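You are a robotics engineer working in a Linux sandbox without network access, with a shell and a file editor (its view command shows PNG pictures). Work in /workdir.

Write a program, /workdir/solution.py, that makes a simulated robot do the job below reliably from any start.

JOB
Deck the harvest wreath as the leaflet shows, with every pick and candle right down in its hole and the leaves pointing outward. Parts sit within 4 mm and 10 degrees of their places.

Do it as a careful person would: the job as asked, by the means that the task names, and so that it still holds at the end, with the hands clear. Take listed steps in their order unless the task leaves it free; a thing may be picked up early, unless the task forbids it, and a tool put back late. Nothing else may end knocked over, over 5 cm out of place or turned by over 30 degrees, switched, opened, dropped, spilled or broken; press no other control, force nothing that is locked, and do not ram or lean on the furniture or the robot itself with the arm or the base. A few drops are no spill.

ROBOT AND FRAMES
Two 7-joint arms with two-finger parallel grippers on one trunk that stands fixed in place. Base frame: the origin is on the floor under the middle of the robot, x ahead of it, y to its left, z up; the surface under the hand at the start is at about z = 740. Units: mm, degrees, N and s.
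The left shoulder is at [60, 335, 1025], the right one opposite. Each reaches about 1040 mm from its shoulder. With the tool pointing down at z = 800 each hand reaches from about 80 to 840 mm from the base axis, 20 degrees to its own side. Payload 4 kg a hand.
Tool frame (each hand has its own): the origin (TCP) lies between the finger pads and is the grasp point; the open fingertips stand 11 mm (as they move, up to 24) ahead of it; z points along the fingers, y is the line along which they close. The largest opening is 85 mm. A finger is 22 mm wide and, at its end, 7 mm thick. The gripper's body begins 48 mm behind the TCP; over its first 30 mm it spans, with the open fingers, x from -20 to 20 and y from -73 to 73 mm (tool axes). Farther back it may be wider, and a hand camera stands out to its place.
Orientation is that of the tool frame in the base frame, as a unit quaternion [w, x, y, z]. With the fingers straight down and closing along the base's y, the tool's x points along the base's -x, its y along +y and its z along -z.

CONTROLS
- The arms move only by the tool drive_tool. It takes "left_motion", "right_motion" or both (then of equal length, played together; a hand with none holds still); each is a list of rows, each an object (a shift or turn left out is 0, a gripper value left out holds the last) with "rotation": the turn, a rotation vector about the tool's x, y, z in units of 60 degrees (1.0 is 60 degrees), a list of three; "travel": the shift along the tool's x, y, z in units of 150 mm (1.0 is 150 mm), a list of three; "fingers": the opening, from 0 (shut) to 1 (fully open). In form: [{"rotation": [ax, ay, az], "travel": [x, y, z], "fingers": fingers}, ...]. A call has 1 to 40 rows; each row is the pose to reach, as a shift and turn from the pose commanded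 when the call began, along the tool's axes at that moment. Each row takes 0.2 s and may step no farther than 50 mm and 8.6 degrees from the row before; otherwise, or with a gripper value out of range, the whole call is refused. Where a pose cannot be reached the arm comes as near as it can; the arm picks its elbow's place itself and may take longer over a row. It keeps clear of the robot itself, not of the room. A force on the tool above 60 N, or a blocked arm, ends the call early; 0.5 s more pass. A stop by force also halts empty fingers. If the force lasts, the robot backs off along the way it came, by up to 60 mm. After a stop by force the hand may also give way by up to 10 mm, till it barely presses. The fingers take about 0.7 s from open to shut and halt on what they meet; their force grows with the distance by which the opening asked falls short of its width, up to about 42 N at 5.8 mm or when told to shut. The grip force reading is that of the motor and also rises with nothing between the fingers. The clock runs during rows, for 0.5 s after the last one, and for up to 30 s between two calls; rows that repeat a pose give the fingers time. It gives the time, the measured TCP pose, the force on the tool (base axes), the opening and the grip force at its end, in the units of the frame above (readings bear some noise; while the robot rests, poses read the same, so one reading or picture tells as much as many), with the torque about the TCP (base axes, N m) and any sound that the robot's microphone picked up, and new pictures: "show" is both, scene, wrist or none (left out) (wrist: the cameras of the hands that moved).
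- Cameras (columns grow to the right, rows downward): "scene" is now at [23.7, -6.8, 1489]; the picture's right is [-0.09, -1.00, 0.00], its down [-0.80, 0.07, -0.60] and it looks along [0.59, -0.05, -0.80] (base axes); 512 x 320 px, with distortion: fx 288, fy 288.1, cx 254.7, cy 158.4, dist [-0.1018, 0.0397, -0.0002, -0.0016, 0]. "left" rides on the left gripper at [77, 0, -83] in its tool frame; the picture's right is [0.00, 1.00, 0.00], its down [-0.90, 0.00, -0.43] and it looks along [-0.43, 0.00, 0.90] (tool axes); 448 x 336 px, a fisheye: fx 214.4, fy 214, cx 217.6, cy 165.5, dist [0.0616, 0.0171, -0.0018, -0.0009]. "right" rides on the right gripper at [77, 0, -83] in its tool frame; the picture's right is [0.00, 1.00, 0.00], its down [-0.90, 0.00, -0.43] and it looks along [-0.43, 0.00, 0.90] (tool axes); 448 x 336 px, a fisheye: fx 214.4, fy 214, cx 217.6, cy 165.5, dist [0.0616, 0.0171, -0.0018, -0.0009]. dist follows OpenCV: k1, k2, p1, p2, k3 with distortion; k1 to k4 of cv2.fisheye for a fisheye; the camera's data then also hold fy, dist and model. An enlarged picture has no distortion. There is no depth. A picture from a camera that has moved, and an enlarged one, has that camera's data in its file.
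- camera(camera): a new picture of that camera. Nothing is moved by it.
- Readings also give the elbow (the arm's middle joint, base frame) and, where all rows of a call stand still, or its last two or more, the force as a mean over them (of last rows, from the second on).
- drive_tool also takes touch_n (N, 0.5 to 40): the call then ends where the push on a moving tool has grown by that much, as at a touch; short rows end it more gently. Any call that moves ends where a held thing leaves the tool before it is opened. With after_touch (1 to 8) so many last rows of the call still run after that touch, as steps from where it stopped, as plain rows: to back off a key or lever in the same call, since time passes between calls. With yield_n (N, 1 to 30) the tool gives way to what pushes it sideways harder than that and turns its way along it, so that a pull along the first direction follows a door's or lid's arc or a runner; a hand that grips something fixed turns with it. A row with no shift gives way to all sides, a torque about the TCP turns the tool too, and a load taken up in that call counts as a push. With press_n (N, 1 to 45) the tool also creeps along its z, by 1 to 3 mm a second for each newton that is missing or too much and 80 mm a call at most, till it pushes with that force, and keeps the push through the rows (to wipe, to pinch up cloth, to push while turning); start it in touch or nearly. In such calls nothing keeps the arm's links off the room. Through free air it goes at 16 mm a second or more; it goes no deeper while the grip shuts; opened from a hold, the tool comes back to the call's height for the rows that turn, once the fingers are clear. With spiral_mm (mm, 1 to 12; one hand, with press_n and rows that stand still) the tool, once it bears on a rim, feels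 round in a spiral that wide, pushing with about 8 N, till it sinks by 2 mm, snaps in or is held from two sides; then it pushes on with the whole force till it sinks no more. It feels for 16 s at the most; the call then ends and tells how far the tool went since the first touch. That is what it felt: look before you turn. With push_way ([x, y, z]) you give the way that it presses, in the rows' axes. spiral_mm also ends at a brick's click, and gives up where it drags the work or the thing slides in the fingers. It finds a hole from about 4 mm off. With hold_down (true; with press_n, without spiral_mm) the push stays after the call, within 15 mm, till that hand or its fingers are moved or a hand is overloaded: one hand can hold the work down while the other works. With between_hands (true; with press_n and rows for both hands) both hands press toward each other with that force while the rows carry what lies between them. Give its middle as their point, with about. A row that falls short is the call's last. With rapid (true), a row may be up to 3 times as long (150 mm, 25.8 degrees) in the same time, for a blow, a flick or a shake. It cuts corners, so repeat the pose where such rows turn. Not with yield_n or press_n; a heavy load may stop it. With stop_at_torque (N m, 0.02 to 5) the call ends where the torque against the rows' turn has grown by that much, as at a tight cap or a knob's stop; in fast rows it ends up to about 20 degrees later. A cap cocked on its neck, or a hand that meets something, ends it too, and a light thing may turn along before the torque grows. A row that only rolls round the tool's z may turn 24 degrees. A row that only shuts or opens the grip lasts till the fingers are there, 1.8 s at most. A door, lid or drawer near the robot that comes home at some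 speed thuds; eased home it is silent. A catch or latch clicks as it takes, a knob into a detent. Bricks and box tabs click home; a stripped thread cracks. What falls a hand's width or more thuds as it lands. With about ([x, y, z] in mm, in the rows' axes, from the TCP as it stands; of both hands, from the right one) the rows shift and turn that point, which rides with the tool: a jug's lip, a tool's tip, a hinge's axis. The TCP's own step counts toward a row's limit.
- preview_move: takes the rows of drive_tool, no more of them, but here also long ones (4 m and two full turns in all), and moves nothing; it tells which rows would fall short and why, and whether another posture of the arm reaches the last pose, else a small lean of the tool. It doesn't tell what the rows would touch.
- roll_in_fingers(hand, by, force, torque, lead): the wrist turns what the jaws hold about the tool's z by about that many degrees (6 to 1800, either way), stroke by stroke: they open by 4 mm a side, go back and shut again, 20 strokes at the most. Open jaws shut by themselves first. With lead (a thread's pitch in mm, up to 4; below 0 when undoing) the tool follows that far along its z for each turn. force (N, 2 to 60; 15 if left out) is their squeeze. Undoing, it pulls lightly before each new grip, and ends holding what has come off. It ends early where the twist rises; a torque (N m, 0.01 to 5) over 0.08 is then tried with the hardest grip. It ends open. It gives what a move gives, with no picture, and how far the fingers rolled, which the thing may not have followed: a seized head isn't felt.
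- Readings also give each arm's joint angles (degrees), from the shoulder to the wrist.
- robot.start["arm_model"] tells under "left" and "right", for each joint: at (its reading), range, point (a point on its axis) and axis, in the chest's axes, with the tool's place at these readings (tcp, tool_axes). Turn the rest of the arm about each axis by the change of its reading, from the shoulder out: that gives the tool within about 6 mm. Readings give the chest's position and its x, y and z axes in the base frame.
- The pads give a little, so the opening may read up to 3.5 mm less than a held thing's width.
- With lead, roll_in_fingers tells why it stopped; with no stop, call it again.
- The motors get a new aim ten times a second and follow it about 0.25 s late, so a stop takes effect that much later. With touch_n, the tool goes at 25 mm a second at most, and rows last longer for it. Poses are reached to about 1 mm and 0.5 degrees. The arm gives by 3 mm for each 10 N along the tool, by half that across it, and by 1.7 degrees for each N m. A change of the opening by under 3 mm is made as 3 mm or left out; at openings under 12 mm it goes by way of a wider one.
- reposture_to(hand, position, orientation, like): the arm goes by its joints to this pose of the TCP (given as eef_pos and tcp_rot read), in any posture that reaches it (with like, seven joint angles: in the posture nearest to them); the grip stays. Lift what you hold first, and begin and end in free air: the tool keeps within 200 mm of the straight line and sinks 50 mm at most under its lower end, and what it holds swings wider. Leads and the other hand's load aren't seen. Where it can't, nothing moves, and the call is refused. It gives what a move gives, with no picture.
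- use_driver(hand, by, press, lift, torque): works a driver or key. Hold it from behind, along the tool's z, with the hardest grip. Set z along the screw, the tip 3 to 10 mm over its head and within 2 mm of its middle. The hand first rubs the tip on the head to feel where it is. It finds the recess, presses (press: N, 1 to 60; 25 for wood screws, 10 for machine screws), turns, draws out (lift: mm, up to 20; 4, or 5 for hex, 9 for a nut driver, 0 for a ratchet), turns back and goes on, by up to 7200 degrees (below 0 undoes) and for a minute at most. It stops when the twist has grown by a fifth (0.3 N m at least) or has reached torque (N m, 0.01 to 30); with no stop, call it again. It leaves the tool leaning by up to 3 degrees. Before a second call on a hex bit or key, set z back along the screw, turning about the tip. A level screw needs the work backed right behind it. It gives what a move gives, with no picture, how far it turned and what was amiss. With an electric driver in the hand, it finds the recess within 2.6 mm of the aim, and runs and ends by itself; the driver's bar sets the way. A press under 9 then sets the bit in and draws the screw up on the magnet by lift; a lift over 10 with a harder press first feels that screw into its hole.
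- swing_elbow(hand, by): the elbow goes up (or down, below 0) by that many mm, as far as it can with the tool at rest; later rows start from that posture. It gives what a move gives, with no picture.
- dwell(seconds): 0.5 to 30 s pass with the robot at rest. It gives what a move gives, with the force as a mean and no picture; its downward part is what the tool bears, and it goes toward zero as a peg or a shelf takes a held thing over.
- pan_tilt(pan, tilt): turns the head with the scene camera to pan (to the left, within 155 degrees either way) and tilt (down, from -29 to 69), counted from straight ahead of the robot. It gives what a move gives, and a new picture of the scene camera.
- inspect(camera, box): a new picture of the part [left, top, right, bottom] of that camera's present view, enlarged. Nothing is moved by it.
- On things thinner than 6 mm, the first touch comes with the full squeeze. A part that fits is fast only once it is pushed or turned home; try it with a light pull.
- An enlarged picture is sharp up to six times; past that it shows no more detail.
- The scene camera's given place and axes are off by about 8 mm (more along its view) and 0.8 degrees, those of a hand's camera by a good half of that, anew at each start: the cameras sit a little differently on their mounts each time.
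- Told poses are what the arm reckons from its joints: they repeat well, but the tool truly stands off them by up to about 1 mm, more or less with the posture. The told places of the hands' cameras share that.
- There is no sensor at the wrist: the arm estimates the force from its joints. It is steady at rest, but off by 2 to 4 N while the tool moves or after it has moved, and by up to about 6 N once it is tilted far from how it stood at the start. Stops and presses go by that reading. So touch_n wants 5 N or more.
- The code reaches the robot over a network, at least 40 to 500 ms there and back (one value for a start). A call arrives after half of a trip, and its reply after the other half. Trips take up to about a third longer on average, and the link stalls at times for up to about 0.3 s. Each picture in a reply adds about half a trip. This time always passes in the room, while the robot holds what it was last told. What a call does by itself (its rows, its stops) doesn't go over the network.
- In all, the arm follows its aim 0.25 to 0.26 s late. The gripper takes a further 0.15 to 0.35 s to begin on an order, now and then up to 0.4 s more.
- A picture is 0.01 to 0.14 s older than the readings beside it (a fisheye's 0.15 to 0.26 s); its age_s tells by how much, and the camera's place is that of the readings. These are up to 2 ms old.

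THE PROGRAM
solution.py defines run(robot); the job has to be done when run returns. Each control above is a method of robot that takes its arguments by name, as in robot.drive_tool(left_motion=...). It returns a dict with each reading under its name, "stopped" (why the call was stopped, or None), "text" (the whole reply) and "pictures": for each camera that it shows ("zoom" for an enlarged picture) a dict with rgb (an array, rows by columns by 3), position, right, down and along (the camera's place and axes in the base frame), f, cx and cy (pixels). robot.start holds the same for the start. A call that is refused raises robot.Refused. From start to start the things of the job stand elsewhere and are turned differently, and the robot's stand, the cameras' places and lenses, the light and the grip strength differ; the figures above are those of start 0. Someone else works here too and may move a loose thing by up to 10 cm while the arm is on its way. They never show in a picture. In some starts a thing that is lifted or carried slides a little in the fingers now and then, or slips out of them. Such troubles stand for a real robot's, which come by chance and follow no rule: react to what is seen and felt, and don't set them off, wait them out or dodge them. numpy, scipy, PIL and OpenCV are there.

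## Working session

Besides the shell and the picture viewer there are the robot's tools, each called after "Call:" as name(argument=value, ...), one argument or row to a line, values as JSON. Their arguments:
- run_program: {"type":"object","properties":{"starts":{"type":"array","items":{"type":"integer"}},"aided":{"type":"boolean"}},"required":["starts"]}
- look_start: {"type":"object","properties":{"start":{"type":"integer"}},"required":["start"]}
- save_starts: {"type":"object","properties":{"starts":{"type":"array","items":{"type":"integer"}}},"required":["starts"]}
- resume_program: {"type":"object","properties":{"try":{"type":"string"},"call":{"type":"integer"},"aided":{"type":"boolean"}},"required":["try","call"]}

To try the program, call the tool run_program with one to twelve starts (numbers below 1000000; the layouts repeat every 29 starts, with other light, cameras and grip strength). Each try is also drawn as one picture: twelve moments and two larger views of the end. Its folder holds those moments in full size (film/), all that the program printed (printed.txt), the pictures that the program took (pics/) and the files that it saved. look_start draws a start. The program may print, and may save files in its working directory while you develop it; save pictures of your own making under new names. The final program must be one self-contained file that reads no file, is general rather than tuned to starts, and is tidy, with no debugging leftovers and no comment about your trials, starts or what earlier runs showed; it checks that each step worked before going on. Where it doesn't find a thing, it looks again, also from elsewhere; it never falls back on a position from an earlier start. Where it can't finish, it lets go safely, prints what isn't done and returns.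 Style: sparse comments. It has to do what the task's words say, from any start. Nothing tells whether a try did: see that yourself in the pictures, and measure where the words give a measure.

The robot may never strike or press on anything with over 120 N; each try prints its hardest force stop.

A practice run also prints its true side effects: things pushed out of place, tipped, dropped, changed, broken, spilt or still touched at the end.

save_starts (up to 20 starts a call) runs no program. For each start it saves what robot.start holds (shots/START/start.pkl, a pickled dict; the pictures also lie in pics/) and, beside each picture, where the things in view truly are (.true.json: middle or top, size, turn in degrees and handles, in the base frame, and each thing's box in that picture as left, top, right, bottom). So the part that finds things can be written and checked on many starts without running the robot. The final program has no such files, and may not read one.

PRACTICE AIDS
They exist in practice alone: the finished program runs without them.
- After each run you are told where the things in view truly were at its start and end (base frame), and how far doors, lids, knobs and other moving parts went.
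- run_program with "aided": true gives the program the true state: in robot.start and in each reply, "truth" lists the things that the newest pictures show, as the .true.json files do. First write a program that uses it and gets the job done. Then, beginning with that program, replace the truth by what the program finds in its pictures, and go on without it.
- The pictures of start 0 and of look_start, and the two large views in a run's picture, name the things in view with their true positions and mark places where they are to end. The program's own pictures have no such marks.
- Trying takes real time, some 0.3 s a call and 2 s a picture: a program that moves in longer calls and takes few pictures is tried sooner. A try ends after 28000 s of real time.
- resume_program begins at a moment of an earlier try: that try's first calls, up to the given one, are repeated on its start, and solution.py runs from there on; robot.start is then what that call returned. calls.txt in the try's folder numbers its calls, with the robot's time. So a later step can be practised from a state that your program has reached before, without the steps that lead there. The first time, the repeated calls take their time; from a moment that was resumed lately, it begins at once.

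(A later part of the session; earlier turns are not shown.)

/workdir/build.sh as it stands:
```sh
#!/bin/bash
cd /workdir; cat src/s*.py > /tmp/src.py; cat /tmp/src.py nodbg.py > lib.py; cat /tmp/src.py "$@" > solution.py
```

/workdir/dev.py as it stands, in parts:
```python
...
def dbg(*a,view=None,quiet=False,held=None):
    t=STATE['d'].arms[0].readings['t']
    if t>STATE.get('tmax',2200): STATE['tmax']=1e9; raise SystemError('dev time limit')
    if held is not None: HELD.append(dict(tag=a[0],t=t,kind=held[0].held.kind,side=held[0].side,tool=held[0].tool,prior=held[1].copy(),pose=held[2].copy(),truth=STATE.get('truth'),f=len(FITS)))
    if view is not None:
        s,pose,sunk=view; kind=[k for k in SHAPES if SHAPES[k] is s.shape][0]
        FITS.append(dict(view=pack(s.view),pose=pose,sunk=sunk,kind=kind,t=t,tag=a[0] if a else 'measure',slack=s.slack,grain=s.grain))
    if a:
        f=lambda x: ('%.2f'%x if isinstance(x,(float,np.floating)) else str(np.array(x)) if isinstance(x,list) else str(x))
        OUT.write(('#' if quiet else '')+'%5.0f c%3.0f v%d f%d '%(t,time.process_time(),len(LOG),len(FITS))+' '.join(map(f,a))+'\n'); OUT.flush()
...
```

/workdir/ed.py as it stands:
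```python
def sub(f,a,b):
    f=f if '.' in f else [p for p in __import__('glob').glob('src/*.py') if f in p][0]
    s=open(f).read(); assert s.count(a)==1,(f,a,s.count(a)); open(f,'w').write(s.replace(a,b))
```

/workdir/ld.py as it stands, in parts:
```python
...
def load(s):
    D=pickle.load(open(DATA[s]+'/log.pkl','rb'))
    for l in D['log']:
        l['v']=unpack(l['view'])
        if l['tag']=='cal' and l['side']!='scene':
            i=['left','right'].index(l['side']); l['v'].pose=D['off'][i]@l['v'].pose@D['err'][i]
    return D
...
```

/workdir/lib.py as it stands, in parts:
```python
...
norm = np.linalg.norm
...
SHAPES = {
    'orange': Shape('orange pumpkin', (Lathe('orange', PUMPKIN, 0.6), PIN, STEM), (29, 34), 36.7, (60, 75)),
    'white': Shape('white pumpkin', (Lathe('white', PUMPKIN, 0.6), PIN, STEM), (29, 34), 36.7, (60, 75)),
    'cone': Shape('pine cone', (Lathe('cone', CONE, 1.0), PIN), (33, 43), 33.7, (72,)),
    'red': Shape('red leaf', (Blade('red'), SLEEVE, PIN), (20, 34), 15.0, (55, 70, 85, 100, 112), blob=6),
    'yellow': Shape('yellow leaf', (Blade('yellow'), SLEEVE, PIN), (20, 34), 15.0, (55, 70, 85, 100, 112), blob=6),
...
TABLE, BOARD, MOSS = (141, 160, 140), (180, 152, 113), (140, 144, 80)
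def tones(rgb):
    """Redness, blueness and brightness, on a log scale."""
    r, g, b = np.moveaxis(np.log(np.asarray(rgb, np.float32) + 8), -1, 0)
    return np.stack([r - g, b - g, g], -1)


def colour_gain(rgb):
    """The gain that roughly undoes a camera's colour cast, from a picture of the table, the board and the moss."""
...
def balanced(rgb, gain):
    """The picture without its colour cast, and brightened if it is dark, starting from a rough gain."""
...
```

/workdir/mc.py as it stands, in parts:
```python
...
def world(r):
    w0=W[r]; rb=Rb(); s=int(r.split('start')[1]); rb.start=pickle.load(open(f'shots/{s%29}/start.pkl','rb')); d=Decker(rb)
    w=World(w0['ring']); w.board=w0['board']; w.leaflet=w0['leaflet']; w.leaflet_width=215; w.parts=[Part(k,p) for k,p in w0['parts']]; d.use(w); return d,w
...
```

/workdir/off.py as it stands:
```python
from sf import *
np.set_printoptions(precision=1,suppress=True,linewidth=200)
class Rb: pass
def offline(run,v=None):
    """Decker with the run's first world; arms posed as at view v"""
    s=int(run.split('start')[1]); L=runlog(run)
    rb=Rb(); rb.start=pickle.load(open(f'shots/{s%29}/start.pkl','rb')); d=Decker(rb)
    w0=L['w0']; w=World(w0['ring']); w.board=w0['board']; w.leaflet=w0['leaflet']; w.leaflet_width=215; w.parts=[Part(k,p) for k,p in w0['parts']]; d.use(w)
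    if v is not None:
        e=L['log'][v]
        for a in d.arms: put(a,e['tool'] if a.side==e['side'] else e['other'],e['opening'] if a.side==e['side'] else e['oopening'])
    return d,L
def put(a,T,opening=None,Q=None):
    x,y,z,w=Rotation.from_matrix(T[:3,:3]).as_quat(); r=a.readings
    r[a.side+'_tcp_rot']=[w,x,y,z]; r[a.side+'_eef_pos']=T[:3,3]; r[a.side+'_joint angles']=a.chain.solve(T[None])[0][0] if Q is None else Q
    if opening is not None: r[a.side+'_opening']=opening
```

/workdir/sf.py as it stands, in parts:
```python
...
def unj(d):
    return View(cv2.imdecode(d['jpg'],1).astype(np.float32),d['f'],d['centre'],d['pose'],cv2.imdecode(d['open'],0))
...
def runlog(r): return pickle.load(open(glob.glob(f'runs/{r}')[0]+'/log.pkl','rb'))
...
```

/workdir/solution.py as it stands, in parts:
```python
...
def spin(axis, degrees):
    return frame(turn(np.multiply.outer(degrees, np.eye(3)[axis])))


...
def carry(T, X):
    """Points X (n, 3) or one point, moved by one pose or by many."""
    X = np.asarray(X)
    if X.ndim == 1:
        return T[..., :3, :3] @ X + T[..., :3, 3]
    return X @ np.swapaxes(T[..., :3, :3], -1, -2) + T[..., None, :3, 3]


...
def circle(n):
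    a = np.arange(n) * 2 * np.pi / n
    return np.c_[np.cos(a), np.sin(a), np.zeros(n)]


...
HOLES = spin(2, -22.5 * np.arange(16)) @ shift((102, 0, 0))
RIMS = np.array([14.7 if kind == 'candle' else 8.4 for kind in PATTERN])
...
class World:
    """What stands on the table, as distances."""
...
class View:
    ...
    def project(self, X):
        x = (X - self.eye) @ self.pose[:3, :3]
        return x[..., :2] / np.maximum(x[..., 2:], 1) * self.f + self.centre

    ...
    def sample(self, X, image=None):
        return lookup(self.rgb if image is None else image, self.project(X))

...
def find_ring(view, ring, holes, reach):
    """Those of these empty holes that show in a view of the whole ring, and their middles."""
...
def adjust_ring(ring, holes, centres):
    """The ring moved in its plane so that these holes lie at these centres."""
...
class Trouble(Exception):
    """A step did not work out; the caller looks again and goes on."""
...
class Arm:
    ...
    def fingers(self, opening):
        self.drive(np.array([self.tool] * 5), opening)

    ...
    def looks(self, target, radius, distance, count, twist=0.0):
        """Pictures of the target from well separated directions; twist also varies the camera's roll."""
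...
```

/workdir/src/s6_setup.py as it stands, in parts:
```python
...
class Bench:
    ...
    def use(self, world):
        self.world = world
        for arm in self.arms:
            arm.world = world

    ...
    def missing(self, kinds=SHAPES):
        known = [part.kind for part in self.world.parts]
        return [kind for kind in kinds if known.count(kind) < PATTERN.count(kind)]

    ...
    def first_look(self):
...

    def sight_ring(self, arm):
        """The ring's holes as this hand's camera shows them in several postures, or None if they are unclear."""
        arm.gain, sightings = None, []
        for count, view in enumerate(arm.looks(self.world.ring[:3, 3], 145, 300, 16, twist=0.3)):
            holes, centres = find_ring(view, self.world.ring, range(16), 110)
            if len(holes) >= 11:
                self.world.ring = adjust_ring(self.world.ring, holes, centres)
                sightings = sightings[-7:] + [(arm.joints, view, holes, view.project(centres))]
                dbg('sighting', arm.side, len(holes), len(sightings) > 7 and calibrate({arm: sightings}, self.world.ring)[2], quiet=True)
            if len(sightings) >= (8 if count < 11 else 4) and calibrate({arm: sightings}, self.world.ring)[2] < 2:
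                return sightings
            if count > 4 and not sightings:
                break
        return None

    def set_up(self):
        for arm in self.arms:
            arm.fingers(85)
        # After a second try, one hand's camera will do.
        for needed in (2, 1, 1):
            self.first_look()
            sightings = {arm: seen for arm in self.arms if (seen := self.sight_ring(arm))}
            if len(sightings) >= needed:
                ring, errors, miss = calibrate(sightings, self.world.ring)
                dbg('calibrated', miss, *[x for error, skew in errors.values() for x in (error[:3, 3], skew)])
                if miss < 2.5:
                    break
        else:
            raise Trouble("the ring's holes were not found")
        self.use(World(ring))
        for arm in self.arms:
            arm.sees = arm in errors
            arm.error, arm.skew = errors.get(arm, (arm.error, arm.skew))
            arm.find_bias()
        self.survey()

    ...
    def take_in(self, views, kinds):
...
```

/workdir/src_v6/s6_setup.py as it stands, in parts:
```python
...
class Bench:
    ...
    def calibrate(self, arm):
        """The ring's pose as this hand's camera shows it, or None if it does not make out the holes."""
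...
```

View /workdir/v/a.png

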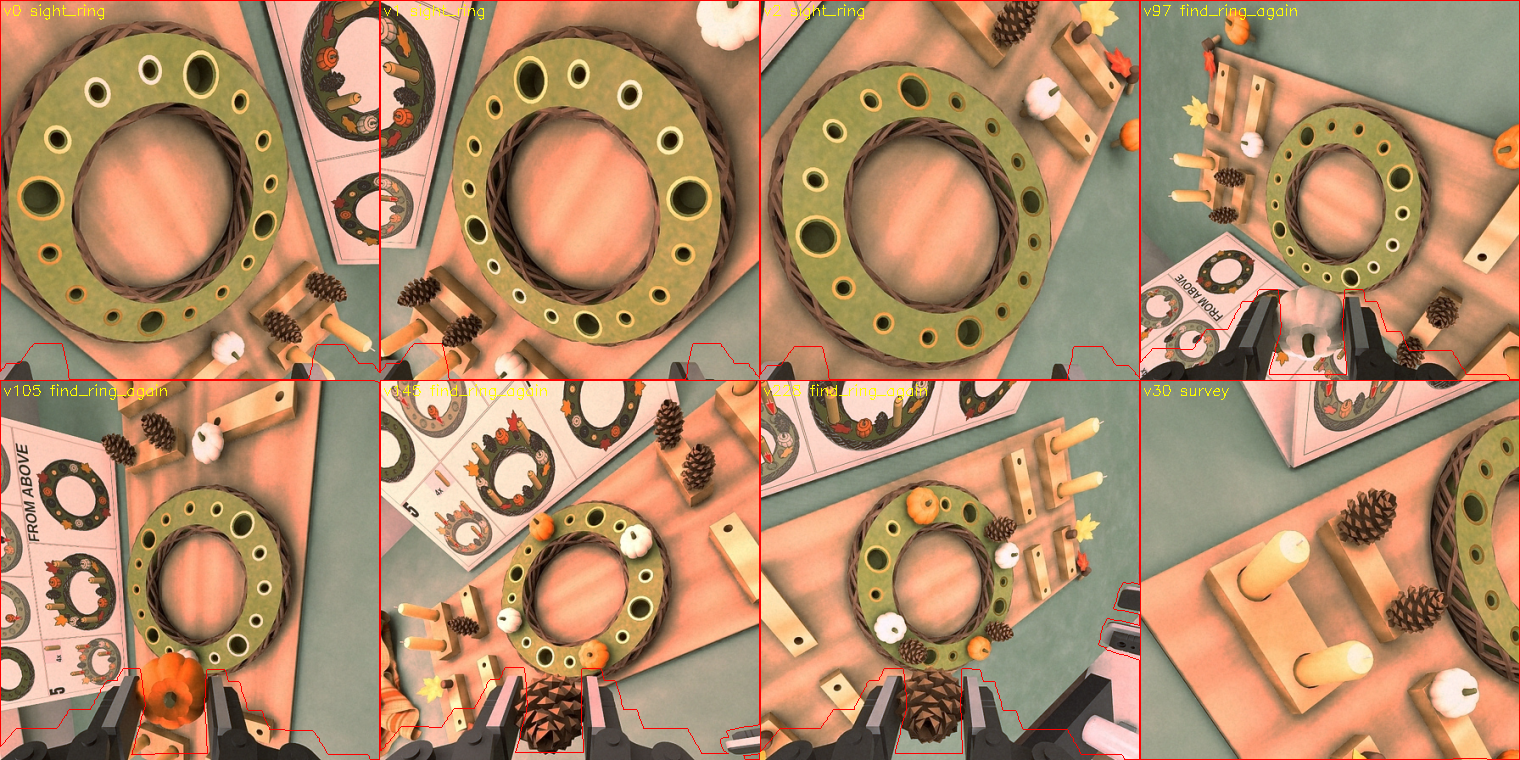

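```bash
cd /workdir && export OMP_NUM_THREADS=1; ls runs/039_start136/pics | head -30; ls runs/039_start136/pics | wc -l; cat > cg.py <<'EOF'
from lib import *
import glob,json,sys
np.set_printoptions(precision=2,suppress=True,linewidth=200)
rd=lambda f:cv2.imread(f)[...,::-1]
d=sys.argv[1]
for f in sorted(glob.glob(d+'/pics/*.png'))[:int(sys.argv[2])]:
    im=rd(f); g=colour_gain(im); b=balanced(im,g)
    mid=(im.max(-1)<150)&(im.min(-1)>50)
    print(f.split('/')[-1],im.shape,np.log(g),np.log(np.median(b[mid]/im[mid],0)))
EOF
python cg.py runs/039_start136 28; ls runs/028_start136/pics | head -3; python cg.py runs/028_start136 8
```

```text
000_left.json
000_left.png
000_right.json
000_right.png
000_scene.json
000_scene.png
003_zoom.json
003_zoom.png
008_zoom.json
008_zoom.png
015_zoom.json
015_zoom.png
019_zoom.json
019_zoom.png
023_zoom.json
023_zoom.png
028_zoom.json
028_zoom.png
032_zoom.json
032_zoom.png
038_zoom.json
038_zoom.png
042_zoom.json
042_zoom.png
046_zoom.json
046_zoom.png
050_zoom.json
050_zoom.png
054_zoom.json
054_zoom.png
562
000_left.png (336, 448, 3) [-0.34  0.    0.16] [-0.37 -0.02  0.17]
000_right.png (336, 448, 3) [0. 0. 0.] [-0.06 -0.05 -0.04]
000_scene.png (320, 512, 3) [ 0.    0.   -0.06] [-0.05 -0.03 -0.08]
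003_zoom.png (320, 512, 3) [ 0.    0.   -0.03] [-0.05 -0.03 -0.08]
008_zoom.png (448, 448, 3) [-0.34  0.    0.19] [-0.31  0.02  0.22]
015_zoom.png (448, 448, 3) [-0.34  0.    0.19] [-0.34 -0.03  0.16]
019_zoom.png (448, 448, 3) [-0.34  0.    0.19] [-0.28  0.06  0.27]
023_zoom.png (448, 448, 3) [-0.34  0.    0.16] [-0.34 -0.03  0.16]
028_zoom.png (448, 448, 3) [-0.34  0.    0.19] [-0.32  0.01  0.2 ]
032_zoom.png (448, 448, 3) [-0.34  0.    0.16] [-0.31  0.02  0.22]
038_zoom.png (448, 448, 3) [-0.34  0.    0.19] [-0.28  0.05  0.25]
042_zoom.png (448, 448, 3) [-0.34  0.    0.19] [-0.27  0.07  0.28]
046_zoom.png (448, 448, 3) [-0.34  0.    0.19] [-0.27  0.07  0.27]
050_zoom.png (448, 448, 3) [-0.34  0.    0.19] [-0.33 -0.03  0.15]
054_zoom.png (448, 448, 3) [-0.34  0.    0.19] [-0.24  0.1   0.3 ]
058_zoom.png (448, 448, 3) [-0.34  0.    0.19] [-0.3   0.04  0.23]
062_zoom.png (448, 448, 3) [0. 0. 0.] [-0.05 -0.04 -0.04]
068_zoom.png (448, 448, 3) [0. 0. 0.] [-0.05 -0.05 -0.06]
073_zoom.png (448, 448, 3) [0. 0. 0.] [-0.05 -0.05 -0.05]
077_zoom.png (448, 448, 3) [0. 0. 0.] [-0.05 -0.05 -0.05]
080_zoom.png (448, 448, 3) [0. 0. 0.] [-0.03 -0.03 -0.03]
084_zoom.png (448, 448, 3) [0. 0. 0.] [-0.02 -0.03 -0.02]
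088_zoom.png (448, 448, 3) [0. 0. 0.] [-0.06 -0.05 -0.05]
093_zoom.png (448, 448, 3) [0. 0. 0.] [-0.05 -0.05 -0.05]
096_zoom.png (448, 448, 3) [0. 0. 0.] [-0.06 -0.05 -0.04]
1002_zoom.png (448, 448, 3) [0. 0. 0.] [-0.01  0.01  0.01]
1006_zoom.png (448, 448, 3) [-0.03  0.    0.  ] [-0.05 -0.04 -0.04]
100_zoom.png (448, 448, 3) [0. 0. 0.] [0.03 0.03 0.05]
000_left.json
000_left.png
000_right.json
000_left.png (336, 448, 3) [-0.34  0.    0.16] [-0.37 -0.02  0.17]
000_right.png (336, 448, 3) [0. 0. 0.] [-0.06 -0.05 -0.04]
000_scene.png (320, 512, 3) [ 0.    0.   -0.06] [-0.05 -0.03 -0.08]
003_zoom.png (320, 512, 3) [ 0.    0.   -0.03] [-0.05 -0.03 -0.08]
008_zoom.png (448, 448, 3) [-0.34  0.    0.19] [-0.31  0.02  0.21]
015_zoom.png (448, 448, 3) [-0.34  0.    0.19] [-0.34 -0.03  0.16]
019_zoom.png (448, 448, 3) [-0.34  0.    0.19] [-0.3   0.03  0.24]
023_zoom.png (448, 448, 3) [-0.34  0.    0.19] [-0.36 -0.03  0.17]
```

```bash
cd /workdir && export OMP_NUM_THREADS=1; python sm.py 028_start136; grep -v '^#' runs/028_start136/dbg.txt | sed 's/  */ /g' | cut -c1-130 | head -20; python - <<'EOF'
from sf import *
L=runlog('028_start136'); print([(e['side'][0],e['tag'][:4]) for e in L['log'][:50]])
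EOF
for r in runs/039_*; do echo $r $(grep -c "sighting left" $r/dbg.txt) $(grep -c "sighting right" $r/dbg.txt) $(grep calibrated $r/dbg.txt | awk '{print $4}'); done
```

```text
136(L20) t1218 pick18 rest2 meas10 miss0 reseat0 trouble0 lost0 | OK  leaves -2/5 -2/5 -2/5 -2/5 dz 1 ring [702.0, -24.0] | The wreath is decked.
 270 c 15 v38 f0 set up [701.32 -23.48 775.53] 0.96 16 [-0.1 -0.27 0.46] [-0.68 0.54 0.4 ] [0. 0. 0.] [0. 0. 0.]
 270 c 15 v38 f0 PICK white [663.83 166.23 782.99] 0.00 left 0.00 [9.41] direct
 316 c 16 v40 f0 measure [0.98 0.85] [ 0.02 1.14 -0.42] 0.51
 330 c 18 v40 f2 PICK orange [562.69 131.42 766.91] 38.64 left 23.98 [1.09] direct
 356 c 19 v42 f2 measure [1. 0.89] [ 0.02 0.1 -0.29] 2.12
 372 c 19 v42 f4 PICK orange [ 540.32 -276.11 771.79] 0.00 right 0.00 [21.13] direct
 391 c 20 v44 f5 measure [0.95] [0.61 0.73 2.6 ] 3.28
 423 c 21 v47 f8 PICK white [ 675.11 -186.93 779.87] 4.71 right 4.71 [8.27] direct
 442 c 21 v49 f9 measure [0.99] [-0.55 -0.1 -2.15] 2.39
 477 c 22 v55 f12 PICK cone [ 739.11 -213.29 789.8 ] 0.00 right 10.00 [11.71] direct
 511 c 23 v59 f15 PICK cone [ 808.77 -211.93 789.32] 0.00 right 20.00 [5.45] direct
 545 c 24 v63 f18 PICK cone [733.04 166.78 789.84] 0.00 left 10.00 [10.26] direct
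 589 c 24 v65 f18 measure [0.64 0.76] [-1.28 0.05 -3.48] 2.89
 602 c 25 v65 f20 PICK cone [803.17 167.76 788.85] 0.00 left 20.00 [7.38] direct
 630 c 25 v67 f20 measure [0.78 0.64] [ 1.32 -0.26 -2.84] 3.33
 667 c 28 v70 f22 PICK yellow [662.04 271.96 790.22] 1.48 right 48.63 [6.61] direct
 706 c 29 v74 f25 PICK yellow [ 671.01 -319.93 790.12] 2.07 right 11.93 [10.67] direct
 741 c 31 v78 f28 PICK red [ 594.57 -359.15 754.21] 47.06 right 27.45 [7.85] direct
 782 c 33 v82 f31 PICK red [565.39 222.52 758.04] 55.57 left 32.78 [-2.46] REST
 803 c 33 v82 f31 lay down
[('l', 'cali'), ('l', 'cali'), ('l', 'cali'), ('l', 'cali'), ('l', 'cali'), ('l', 'cali'), ('l', 'cali'), ('l', 'cali'), ('l', 'cali'), ('r', 'cali'), ('r', 'cali'), ('r', 'cali'), ('r', 'cali'), ('l', 'cali'), ('l', 'cali'), ('l', 'cali'), ('l', 'cali'), ('l', 'cali'), ('l', 'cali'), ('l', 'cali'), ('l', 'cali'), ('l', 'cali'), ('r', 'cali'), ('r', 'cali'), ('r', 'cali'), ('r', 'cali'), ('r', 'surv'), ('r', 'surv'), ('r', 'surv'), ('r', 'surv'), ('r', 'surv'), ('r', 'surv'), ('r', 'surv'), ('r', 'surv'), ('r', 'surv'), ('r', 'surv'), ('r', 'surv'), ('r', 'surv'), ('r', 'meas'), ('r', 'meas'), ('r', 'meas'), ('r', 'meas'), ('r', 'conf'), ('r', 'own_'), ('r', 'inse'), ('r', 'own_'), ('r', 'conf'), ('r', 'conf'), ('r', 'own_'), ('r', 'inse')]
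runs/039_start1006 8 8 v16
runs/039_start1014 8 8 v16
runs/039_start1028 8 8 v16
runs/039_start1033 8 8 v16
runs/039_start1034 8 8 v16
runs/039_start1035 8 8 v16
runs/039_start1036 8 8 v16
runs/039_start1037 8 8 v16
runs/039_start136 5 8 v20
runs/039_start171 8 8 v16
runs/039_start217 8 8 v16
runs/039_start90 16 0 v28
```

```bash
cd /workdir && export OMP_NUM_THREADS=1; python - <<'EOF'
from ed import sub
s=open('src/s6_setup.py').read()
a=s.index('    def sight_ring(self, arm):'); b=s.index('        self.use(World(ring))')
new='''    def sight_ring(self, arm, wanted):
        """The ring's holes as this hand's camera shows them in so many postures, or None if they are unclear."""
        arm.gain, sightings, failures = None, [], 0
        for view in arm.looks(self.world.ring[:3, 3], 145, 300, 16, twist=0.3):
            holes, centres = find_ring(view, self.world.ring, range(16), 110)
            dbg('sighting', arm.side, len(holes), quiet=True)
            if len(holes) < 11:
                failures += 1
                if failures + wanted > 11:
                    break
                continue
            self.world.ring = adjust_ring(self.world.ring, holes, centres)
            sightings = sightings[1 - wanted:] + [(arm.joints, view, holes, view.project(centres))]
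            if len(sightings) == wanted and calibrate({arm: sightings}, self.world.ring)[2] < 2:
                return sightings
        return None

    def set_up(self):
        for arm in self.arms:
            arm.fingers(85)
        # At a second try one hand's camera will do, and at a third fewer views.
        for cameras, views in ((2, 8), (1, 8), (1, 4)):
            self.first_look()
            sightings = {arm: seen for arm in self.arms if (seen := self.sight_ring(arm, views))}
            if len(sightings) >= cameras:
                ring, errors, miss = calibrate(sightings, self.world.ring)
                dbg('calibrated', miss, *[x for error, skew in errors.values() for x in (error[:3, 3], skew)])
                if miss < 2.5:
                    break
        else:
            raise Trouble("the ring's holes were not found")
'''
open('src/s6_setup.py','w').write(s[:a]+new+s[b:])
EOF
./build.sh dev.py; cp final_v6.py solution.py
cat > cg2.py <<'EOF'
from sf import *
import json
np.set_printoptions(precision=2,suppress=True,linewidth=200)
rd=lambda f:cv2.imread(f)[...,::-1]
d='runs/039_start136'; L=runlog('039_start136'); ring=L['w0']['ring']; board=L['w0']['board']
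Z=sorted(glob.glob(d+'/pics/*_zoom.png'),key=lambda f:int(f.split('/')[-1].split('_')[0]))[1:]
for i in (0,2,4,13,14):
    e=L['log'][i]; v=unj(e['view']); v.rgb=rd(Z[i]).astype(np.float32)
    moss=v.sample(carry(ring@spin(2,11.25),circle(16)*115)); bd=v.sample(carry(board,circle(12)*35)); rim=v.sample((ring@HOLES)[:,:3,3]+np.outer(RIMS-1.2,(1,0,0)))
    print(i,e['side'],'moss',np.median(moss,0),'board',np.median(bd,0),bd.max(0),'rim',np.percentile(rim,[10,50,90],axis=0).round().tolist())
ims=[rd(Z[i]) for i in (0,2,13)]+[balanced(rd(Z[0]),colour_gain(rd(Z[0])))]
cv2.imwrite('v/a.png',np.hstack(ims)[...,::-1].astype(np.uint8))
EOF
python cg2.py
```

```text
0 left moss [208.88 147.22  69.86] board [253.86 164.94 102.56] [255.   179.22 114.96] rim [[196.0, 140.0, 60.0], [206.0, 148.0, 67.0], [213.0, 153.0, 71.0]]
2 left moss [199.88 142.9   65.94] board [254.48 161.71  99.54] [254.97 167.63 106.  ] rim [[73.0, 46.0, 13.0], [193.0, 111.0, 42.0], [238.0, 179.0, 88.0]]
4 left moss [206.68 147.43  65.97] board [254.38 172.86 109.28] [255.   185.68 118.93] rim [[203.0, 145.0, 59.0], [210.0, 151.0, 68.0], [218.0, 155.0, 71.0]]
13 right moss [157.89 158.53  90.7 ] board [203.44 172.42 130.59] [217.95 189.   146.  ] rim [[148.0, 151.0, 78.0], [156.0, 158.0, 88.0], [161.0, 162.0, 93.0]]
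14 right moss [158.75 161.07  90.03] board [209.75 179.2  137.03] [222.75 192.21 147.38] rim [[172.0, 160.0, 86.0], [212.0, 200.0, 131.0], [248.0, 246.0, 198.0]]
```

View /workdir/v/a.png

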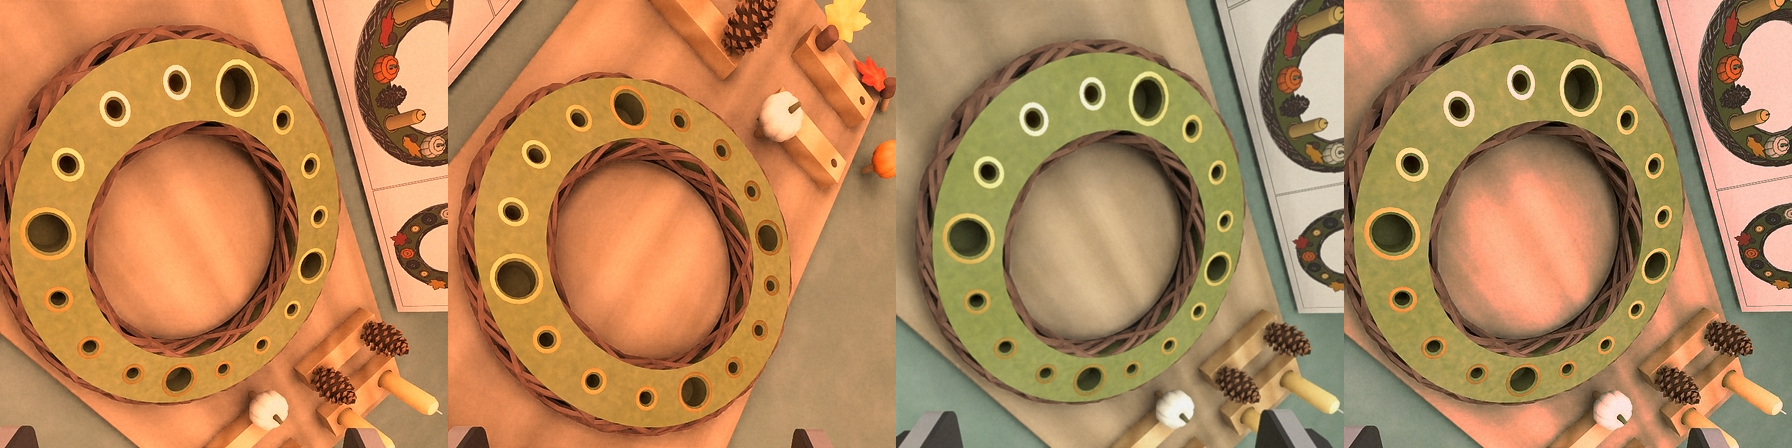

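```bash
cd /workdir && export OMP_NUM_THREADS=1; cat ev.py | head -50; cat > cg3.py <<'EOF'
from off import *
import json,lib,sys
np.set_printoptions(precision=2,suppress=True,linewidth=200)
rd=lambda f:cv2.imread(f)[...,::-1]
def make(kind):
    def bal(rgb,gain):
        usual = np.array([TABLE, BOARD, MOSS], float)
        pixels = rgb[::6, ::6].reshape(-1, 3) + 1.0
        for reach in (0.16, 0.1, 0.06, 0.05):
            apart = norm((tones(pixels * gain)[:, None] - tones(usual)) * (1, 1, 0.12), axis=-1)
            plain = apart.min(1) < reach
            if plain.mean() > 0.05:
                gain = np.median(usual[apart.argmin(1)[plain]] / pixels[plain], 0)
        gain = gain * max(0.97, 0.95 / gain.mean())
        if kind==0: return np.minimum(rgb * (1 + (gain - 1) * (1 - (rgb / 255) ** 6)), 255).astype(np.float32)
        clipped=(rgb/255)**30*(rgb.mean(-1,keepdims=True)/255)**2
        return np.minimum(rgb*gain**(1-clipped),255).astype(np.float32)
    return bal
for run in sys.argv[1:]:
    d='runs/'+run; L=runlog(run)
    Z=[f for f in sorted(glob.glob(d+'/pics/*_zoom.png'),key=lambda f:int(f.split('/')[-1].split('_')[0])) if json.load(open(f[:-3]+'json'))['position'][2]<1400]
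    for kind in (0,1):
        bal=make(kind); gains={}; V=[]
        last=max(i for i,e in enumerate(L['log']) if e['tag']=='survey')
        for e,f in list(zip(L['log'],Z))[:last+1]:
            raw=rd(f); g=gains.setdefault(e['side'],colour_gain(raw)); v=unj(e['view']); v.rgb=bal(raw,g); V.append((e['tag'],e['side'],v))
        ring=L['w0']['ring']
        n=[len(find_ring(v,ring,range(16),110)[0]) for t,s,v in V if t=='sight_ring']
        D,_=offline(run); known=D.world.parts; D.world.parts=[]; D.examine=lambda p:None
        D.take_in([v for t,s,v in V if t=='survey'],D.missing())
        P=D.world.parts
        print(run,kind,'rims',''.join('%x'%min(k,15) for k in n),'parts',len(P),{k:(int(min([p.evidence for p in P if p.kind==k],default=0)),round(float(min([p.quality for p in P if p.kind==k],default=0)),2)) for k in SHAPES},flush=True)
EOF
(python cg3.py 039_start136 039_start171 039_start217 039_start1033 > /tmp/a.txt &  python cg3.py 039_start90 039_start1034 039_start1035 039_start1036 > /tmp/b.txt; wait); cat /tmp/a.txt /tmp/b.txt
```

```text
# offline perception evaluation on logged runs: ev.py survey|check|confirm RUNGLOB...
from off import *
import lib,os
from multiprocessing import Pool
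NAME=dict(orange='orange',white='white',cone='pine',red='red',yellow='yellow',candle='beeswax')
def centre(p):
    S=p.shape.surface; return carry(p.pose,(S.min(0)+S.max(0))/2)
def survey(run):
    d,L=offline(run); w=d.world; w.parts=[]; s=int(run.split('start')[1])
    views=[unj(e['view']) for e in L['log'] if e['tag']=='survey']
    d.examine=lambda part:None
    d.take_in(views,d.missing()); T=truth(s); out=[]; errs=[]
    for p in w.parts:
        c=[t for t in T if t['name'].startswith(NAME[p.kind])]; t=min(c,key=lambda t:norm(t['centre']-centre(p))); e=centre(p)-t['centre']
        if p.kind=='cone' and norm(e)>50: continue
        if p.kind=='candle': errs.append(f'{e[2]:+.0f}/{norm(e[:2]):.0f}/{p.quality:.1f}')
        elif p.kind=='cone': errs.append(f'c{p.quality:.1f}')
        if norm(e)>(4.5 if p.kind=='candle' else 8) or p.quality<0.6: out.append(f'{p.kind} {e} t{p.tilt:.0f}/{t["tilt"]} q{p.quality:.2f} e{p.evidence:.0f}')
    return f'{run} missing {d.missing()} '+' '.join(sorted(errs))+' | '+'; '.join(out)
def check(run):
    d,L=offline(run); w=d.world; w.ring=L['ring']; t=[x for f in L['final'] for x in f if 'ring' in x['name']][0]
    views=[unj(e['view']) for e in L['log'] if e['tag']=='check'][-3:]; o={}
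    for h,k in enumerate(PATTERN):
        shape=SHAPES[k]; seat=w.seat(h)
        sights=[Sight(v,shape,carry(seat,shape.middle),0.5,slack=0.5) for v in views]
        pose,sh=refine(sights,seat,shape.depth,trust=(3,3,3,4,4,10)); o.setdefault(k,[]).append(np.r_[w.seating(Part(k,pose),h)[:2],sh.mean()])
    return run+' '+' '.join(f'{k[:3]} {np.max(v,0)[0]:.1f} {np.min(v,0)[1]:+.1f}..{np.max(v,0)[1]:+.1f} q{np.min(v,0)[2]:.2f}' for k,v in o.items() if k in('candle','cone','white'))
def confirm(run):
    L=runlog(run); o={}
    for f in L['fits']:
        if f['tag'] in('confirm','own') and f['kind'] in('cone','candle'):
            shape=SHAPES[f['kind']]; s=Sight(unj(f['view']),shape,carry(f['pose'],shape.middle),f['grain'],f['slack'])
            pose,(sh,)=refine([s],f['pose'],f['sunk'],(4,3,2,2),(1,1,0.7,1,1,2)); o.setdefault(f['kind']+f['tag'][0],[]).append(sh)
    return run+' '+' '.join(f'{k} {np.sort(v)[:2].round(2).tolist()} {np.mean(v):.2f}' for k,v in sorted(o.items()))
if __name__=='__main__':
    runs=[os.path.basename(r) for g in sys.argv[2:] for r in sorted(glob.glob('runs/'+g+'*'))]
    with Pool(2) as P:
        for o in P.imap(globals()[sys.argv[1]],runs): print(o)
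039_start136 0 rims 30d004fff0f8ffffffff parts 12 {'orange': (886, 0.9), 'white': (799, 0.65), 'cone': (881, 0.81), 'red': (1211, 0.78), 'yellow': (858, 0.8), 'candle': (896, 0.99)}
039_start136 1 rims ffffffffffffffffffff parts 13 {'orange': (1278, 0.94), 'white': (1044, 0.74), 'cone': (878, 0.8), 'red': (1399, 0.88), 'yellow': (1089, 0.84), 'candle': (888, 0.91)}
039_start171 0 rims fffffffffffeffff parts 15 {'orange': (1297, 0.95), 'white': (1326, 0.92), 'cone': (955, 0.83), 'red': (1110, 0.86), 'yellow': (1106, 0.82), 'candle': (976, 0.91)}
039_start171 1 rims fffffffffffeffff parts 15 {'orange': (1300, 0.94), 'white': (1324, 0.92), 'cone': (951, 0.82), 'red': (1114, 0.85), 'yellow': (1109, 0.81), 'candle': (980, 0.91)}
039_start217 0 rims ffffffffffffffff parts 16 {'orange': (1289, 0.84), 'white': (1230, 0.78), 'cone': (968, 0.73), 'red': (1268, 0.83), 'yellow': (728, 0.77), 'candle': (952, 0.87)}
039_start217 1 rims ffffffffffffffff parts 16 {'orange': (1287, 0.85), 'white': (1232, 0.78), 'cone': (968, 0.74), 'red': (1268, 0.82), 'yellow': (723, 0.76), 'candle': (960, 0.87)}
039_start1033 0 rims ffffffffffffffff parts 16 {'orange': (1129, 0.92), 'white': (1230, 0.87), 'cone': (966, 0.88), 'red': (1195, 0.88), 'yellow': (1165, 0.85), 'candle': (942, 0.99)}
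039_start1033 1 rims ffffffffffffffff parts 16 {'orange': (1119, 0.93), 'white': (1224, 0.86), 'cone': (964, 0.87), 'red': (1201, 0.88), 'yellow': (1169, 0.86), 'candle': (957, 0.95)}
039_start90 0 rims ffffffff000000ffffffff047000 parts 16 {'orange': (1298, 0.94), 'white': (1303, 0.91), 'cone': (1025, 0.89), 'red': (1291, 0.89), 'yellow': (1176, 0.81), 'candle': (951, 0.93)}
039_start90 1 rims ffffffff000000ffffffff058000 parts 16 {'orange': (1299, 0.94), 'white': (1303, 0.9), 'cone': (1022, 0.89), 'red': (1293, 0.89), 'yellow': (1178, 0.82), 'candle': (967, 0.93)}
039_start1034 0 rims fefffffffffefeef parts 16 {'orange': (1332, 0.97), 'white': (1241, 0.91), 'cone': (849, 0.77), 'red': (1463, 0.87), 'yellow': (1065, 0.84), 'candle': (894, 0.95)}
039_start1034 1 rims fefffffffffeffff parts 16 {'orange': (1328, 0.97), 'white': (1238, 0.91), 'cone': (852, 0.77), 'red': (1458, 0.88), 'yellow': (1061, 0.84), 'candle': (890, 0.94)}
039_start1035 0 rims ffffffffffffffff parts 16 {'orange': (1254, 0.96), 'white': (1133, 0.8), 'cone': (928, 0.84), 'red': (1401, 0.9), 'yellow': (1295, 0.92), 'candle': (894, 0.99)}
039_start1035 1 rims ffffffffffffffff parts 16 {'orange': (1243, 0.96), 'white': (1137, 0.81), 'cone': (925, 0.83), 'red': (1402, 0.89), 'yellow': (1288, 0.92), 'candle': (902, 0.99)}
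039_start1036 0 rims ffffffffffffffff parts 16 {'orange': (1241, 0.91), 'white': (1217, 0.86), 'cone': (910, 0.76), 'red': (1484, 0.86), 'yellow': (1379, 0.86), 'candle': (904, 0.93)}
039_start1036 1 rims ffffffffffffffff parts 16 {'orange': (1226, 0.87), 'white': (1225, 0.86), 'cone': (920, 0.79), 'red': (1491, 0.89), 'yellow': (1374, 0.84), 'candle': (900, 0.95)}
```

```bash
cd /workdir && export OMP_NUM_THREADS=1; python - <<'EOF'
from ed import sub
sub('s2','''    return np.minimum(rgb * (1 + (gain - 1) * (1 - (rgb / 255) ** 6)), 255).astype(np.float32)
''','''    # What is burnt out stays bright.
    burnt = (rgb / 255) ** 30 * (rgb.mean(-1, keepdims=True) / 255) ** 2
    return np.minimum(rgb * gain ** (1 - burnt), 255).astype(np.float32)
''')
EOF
sed -i "s/STATE.get('tmax',2200)/STATE.get('tmax',3000)/" dev.py; ./build.sh dev.py
```

```text
(no output)
```

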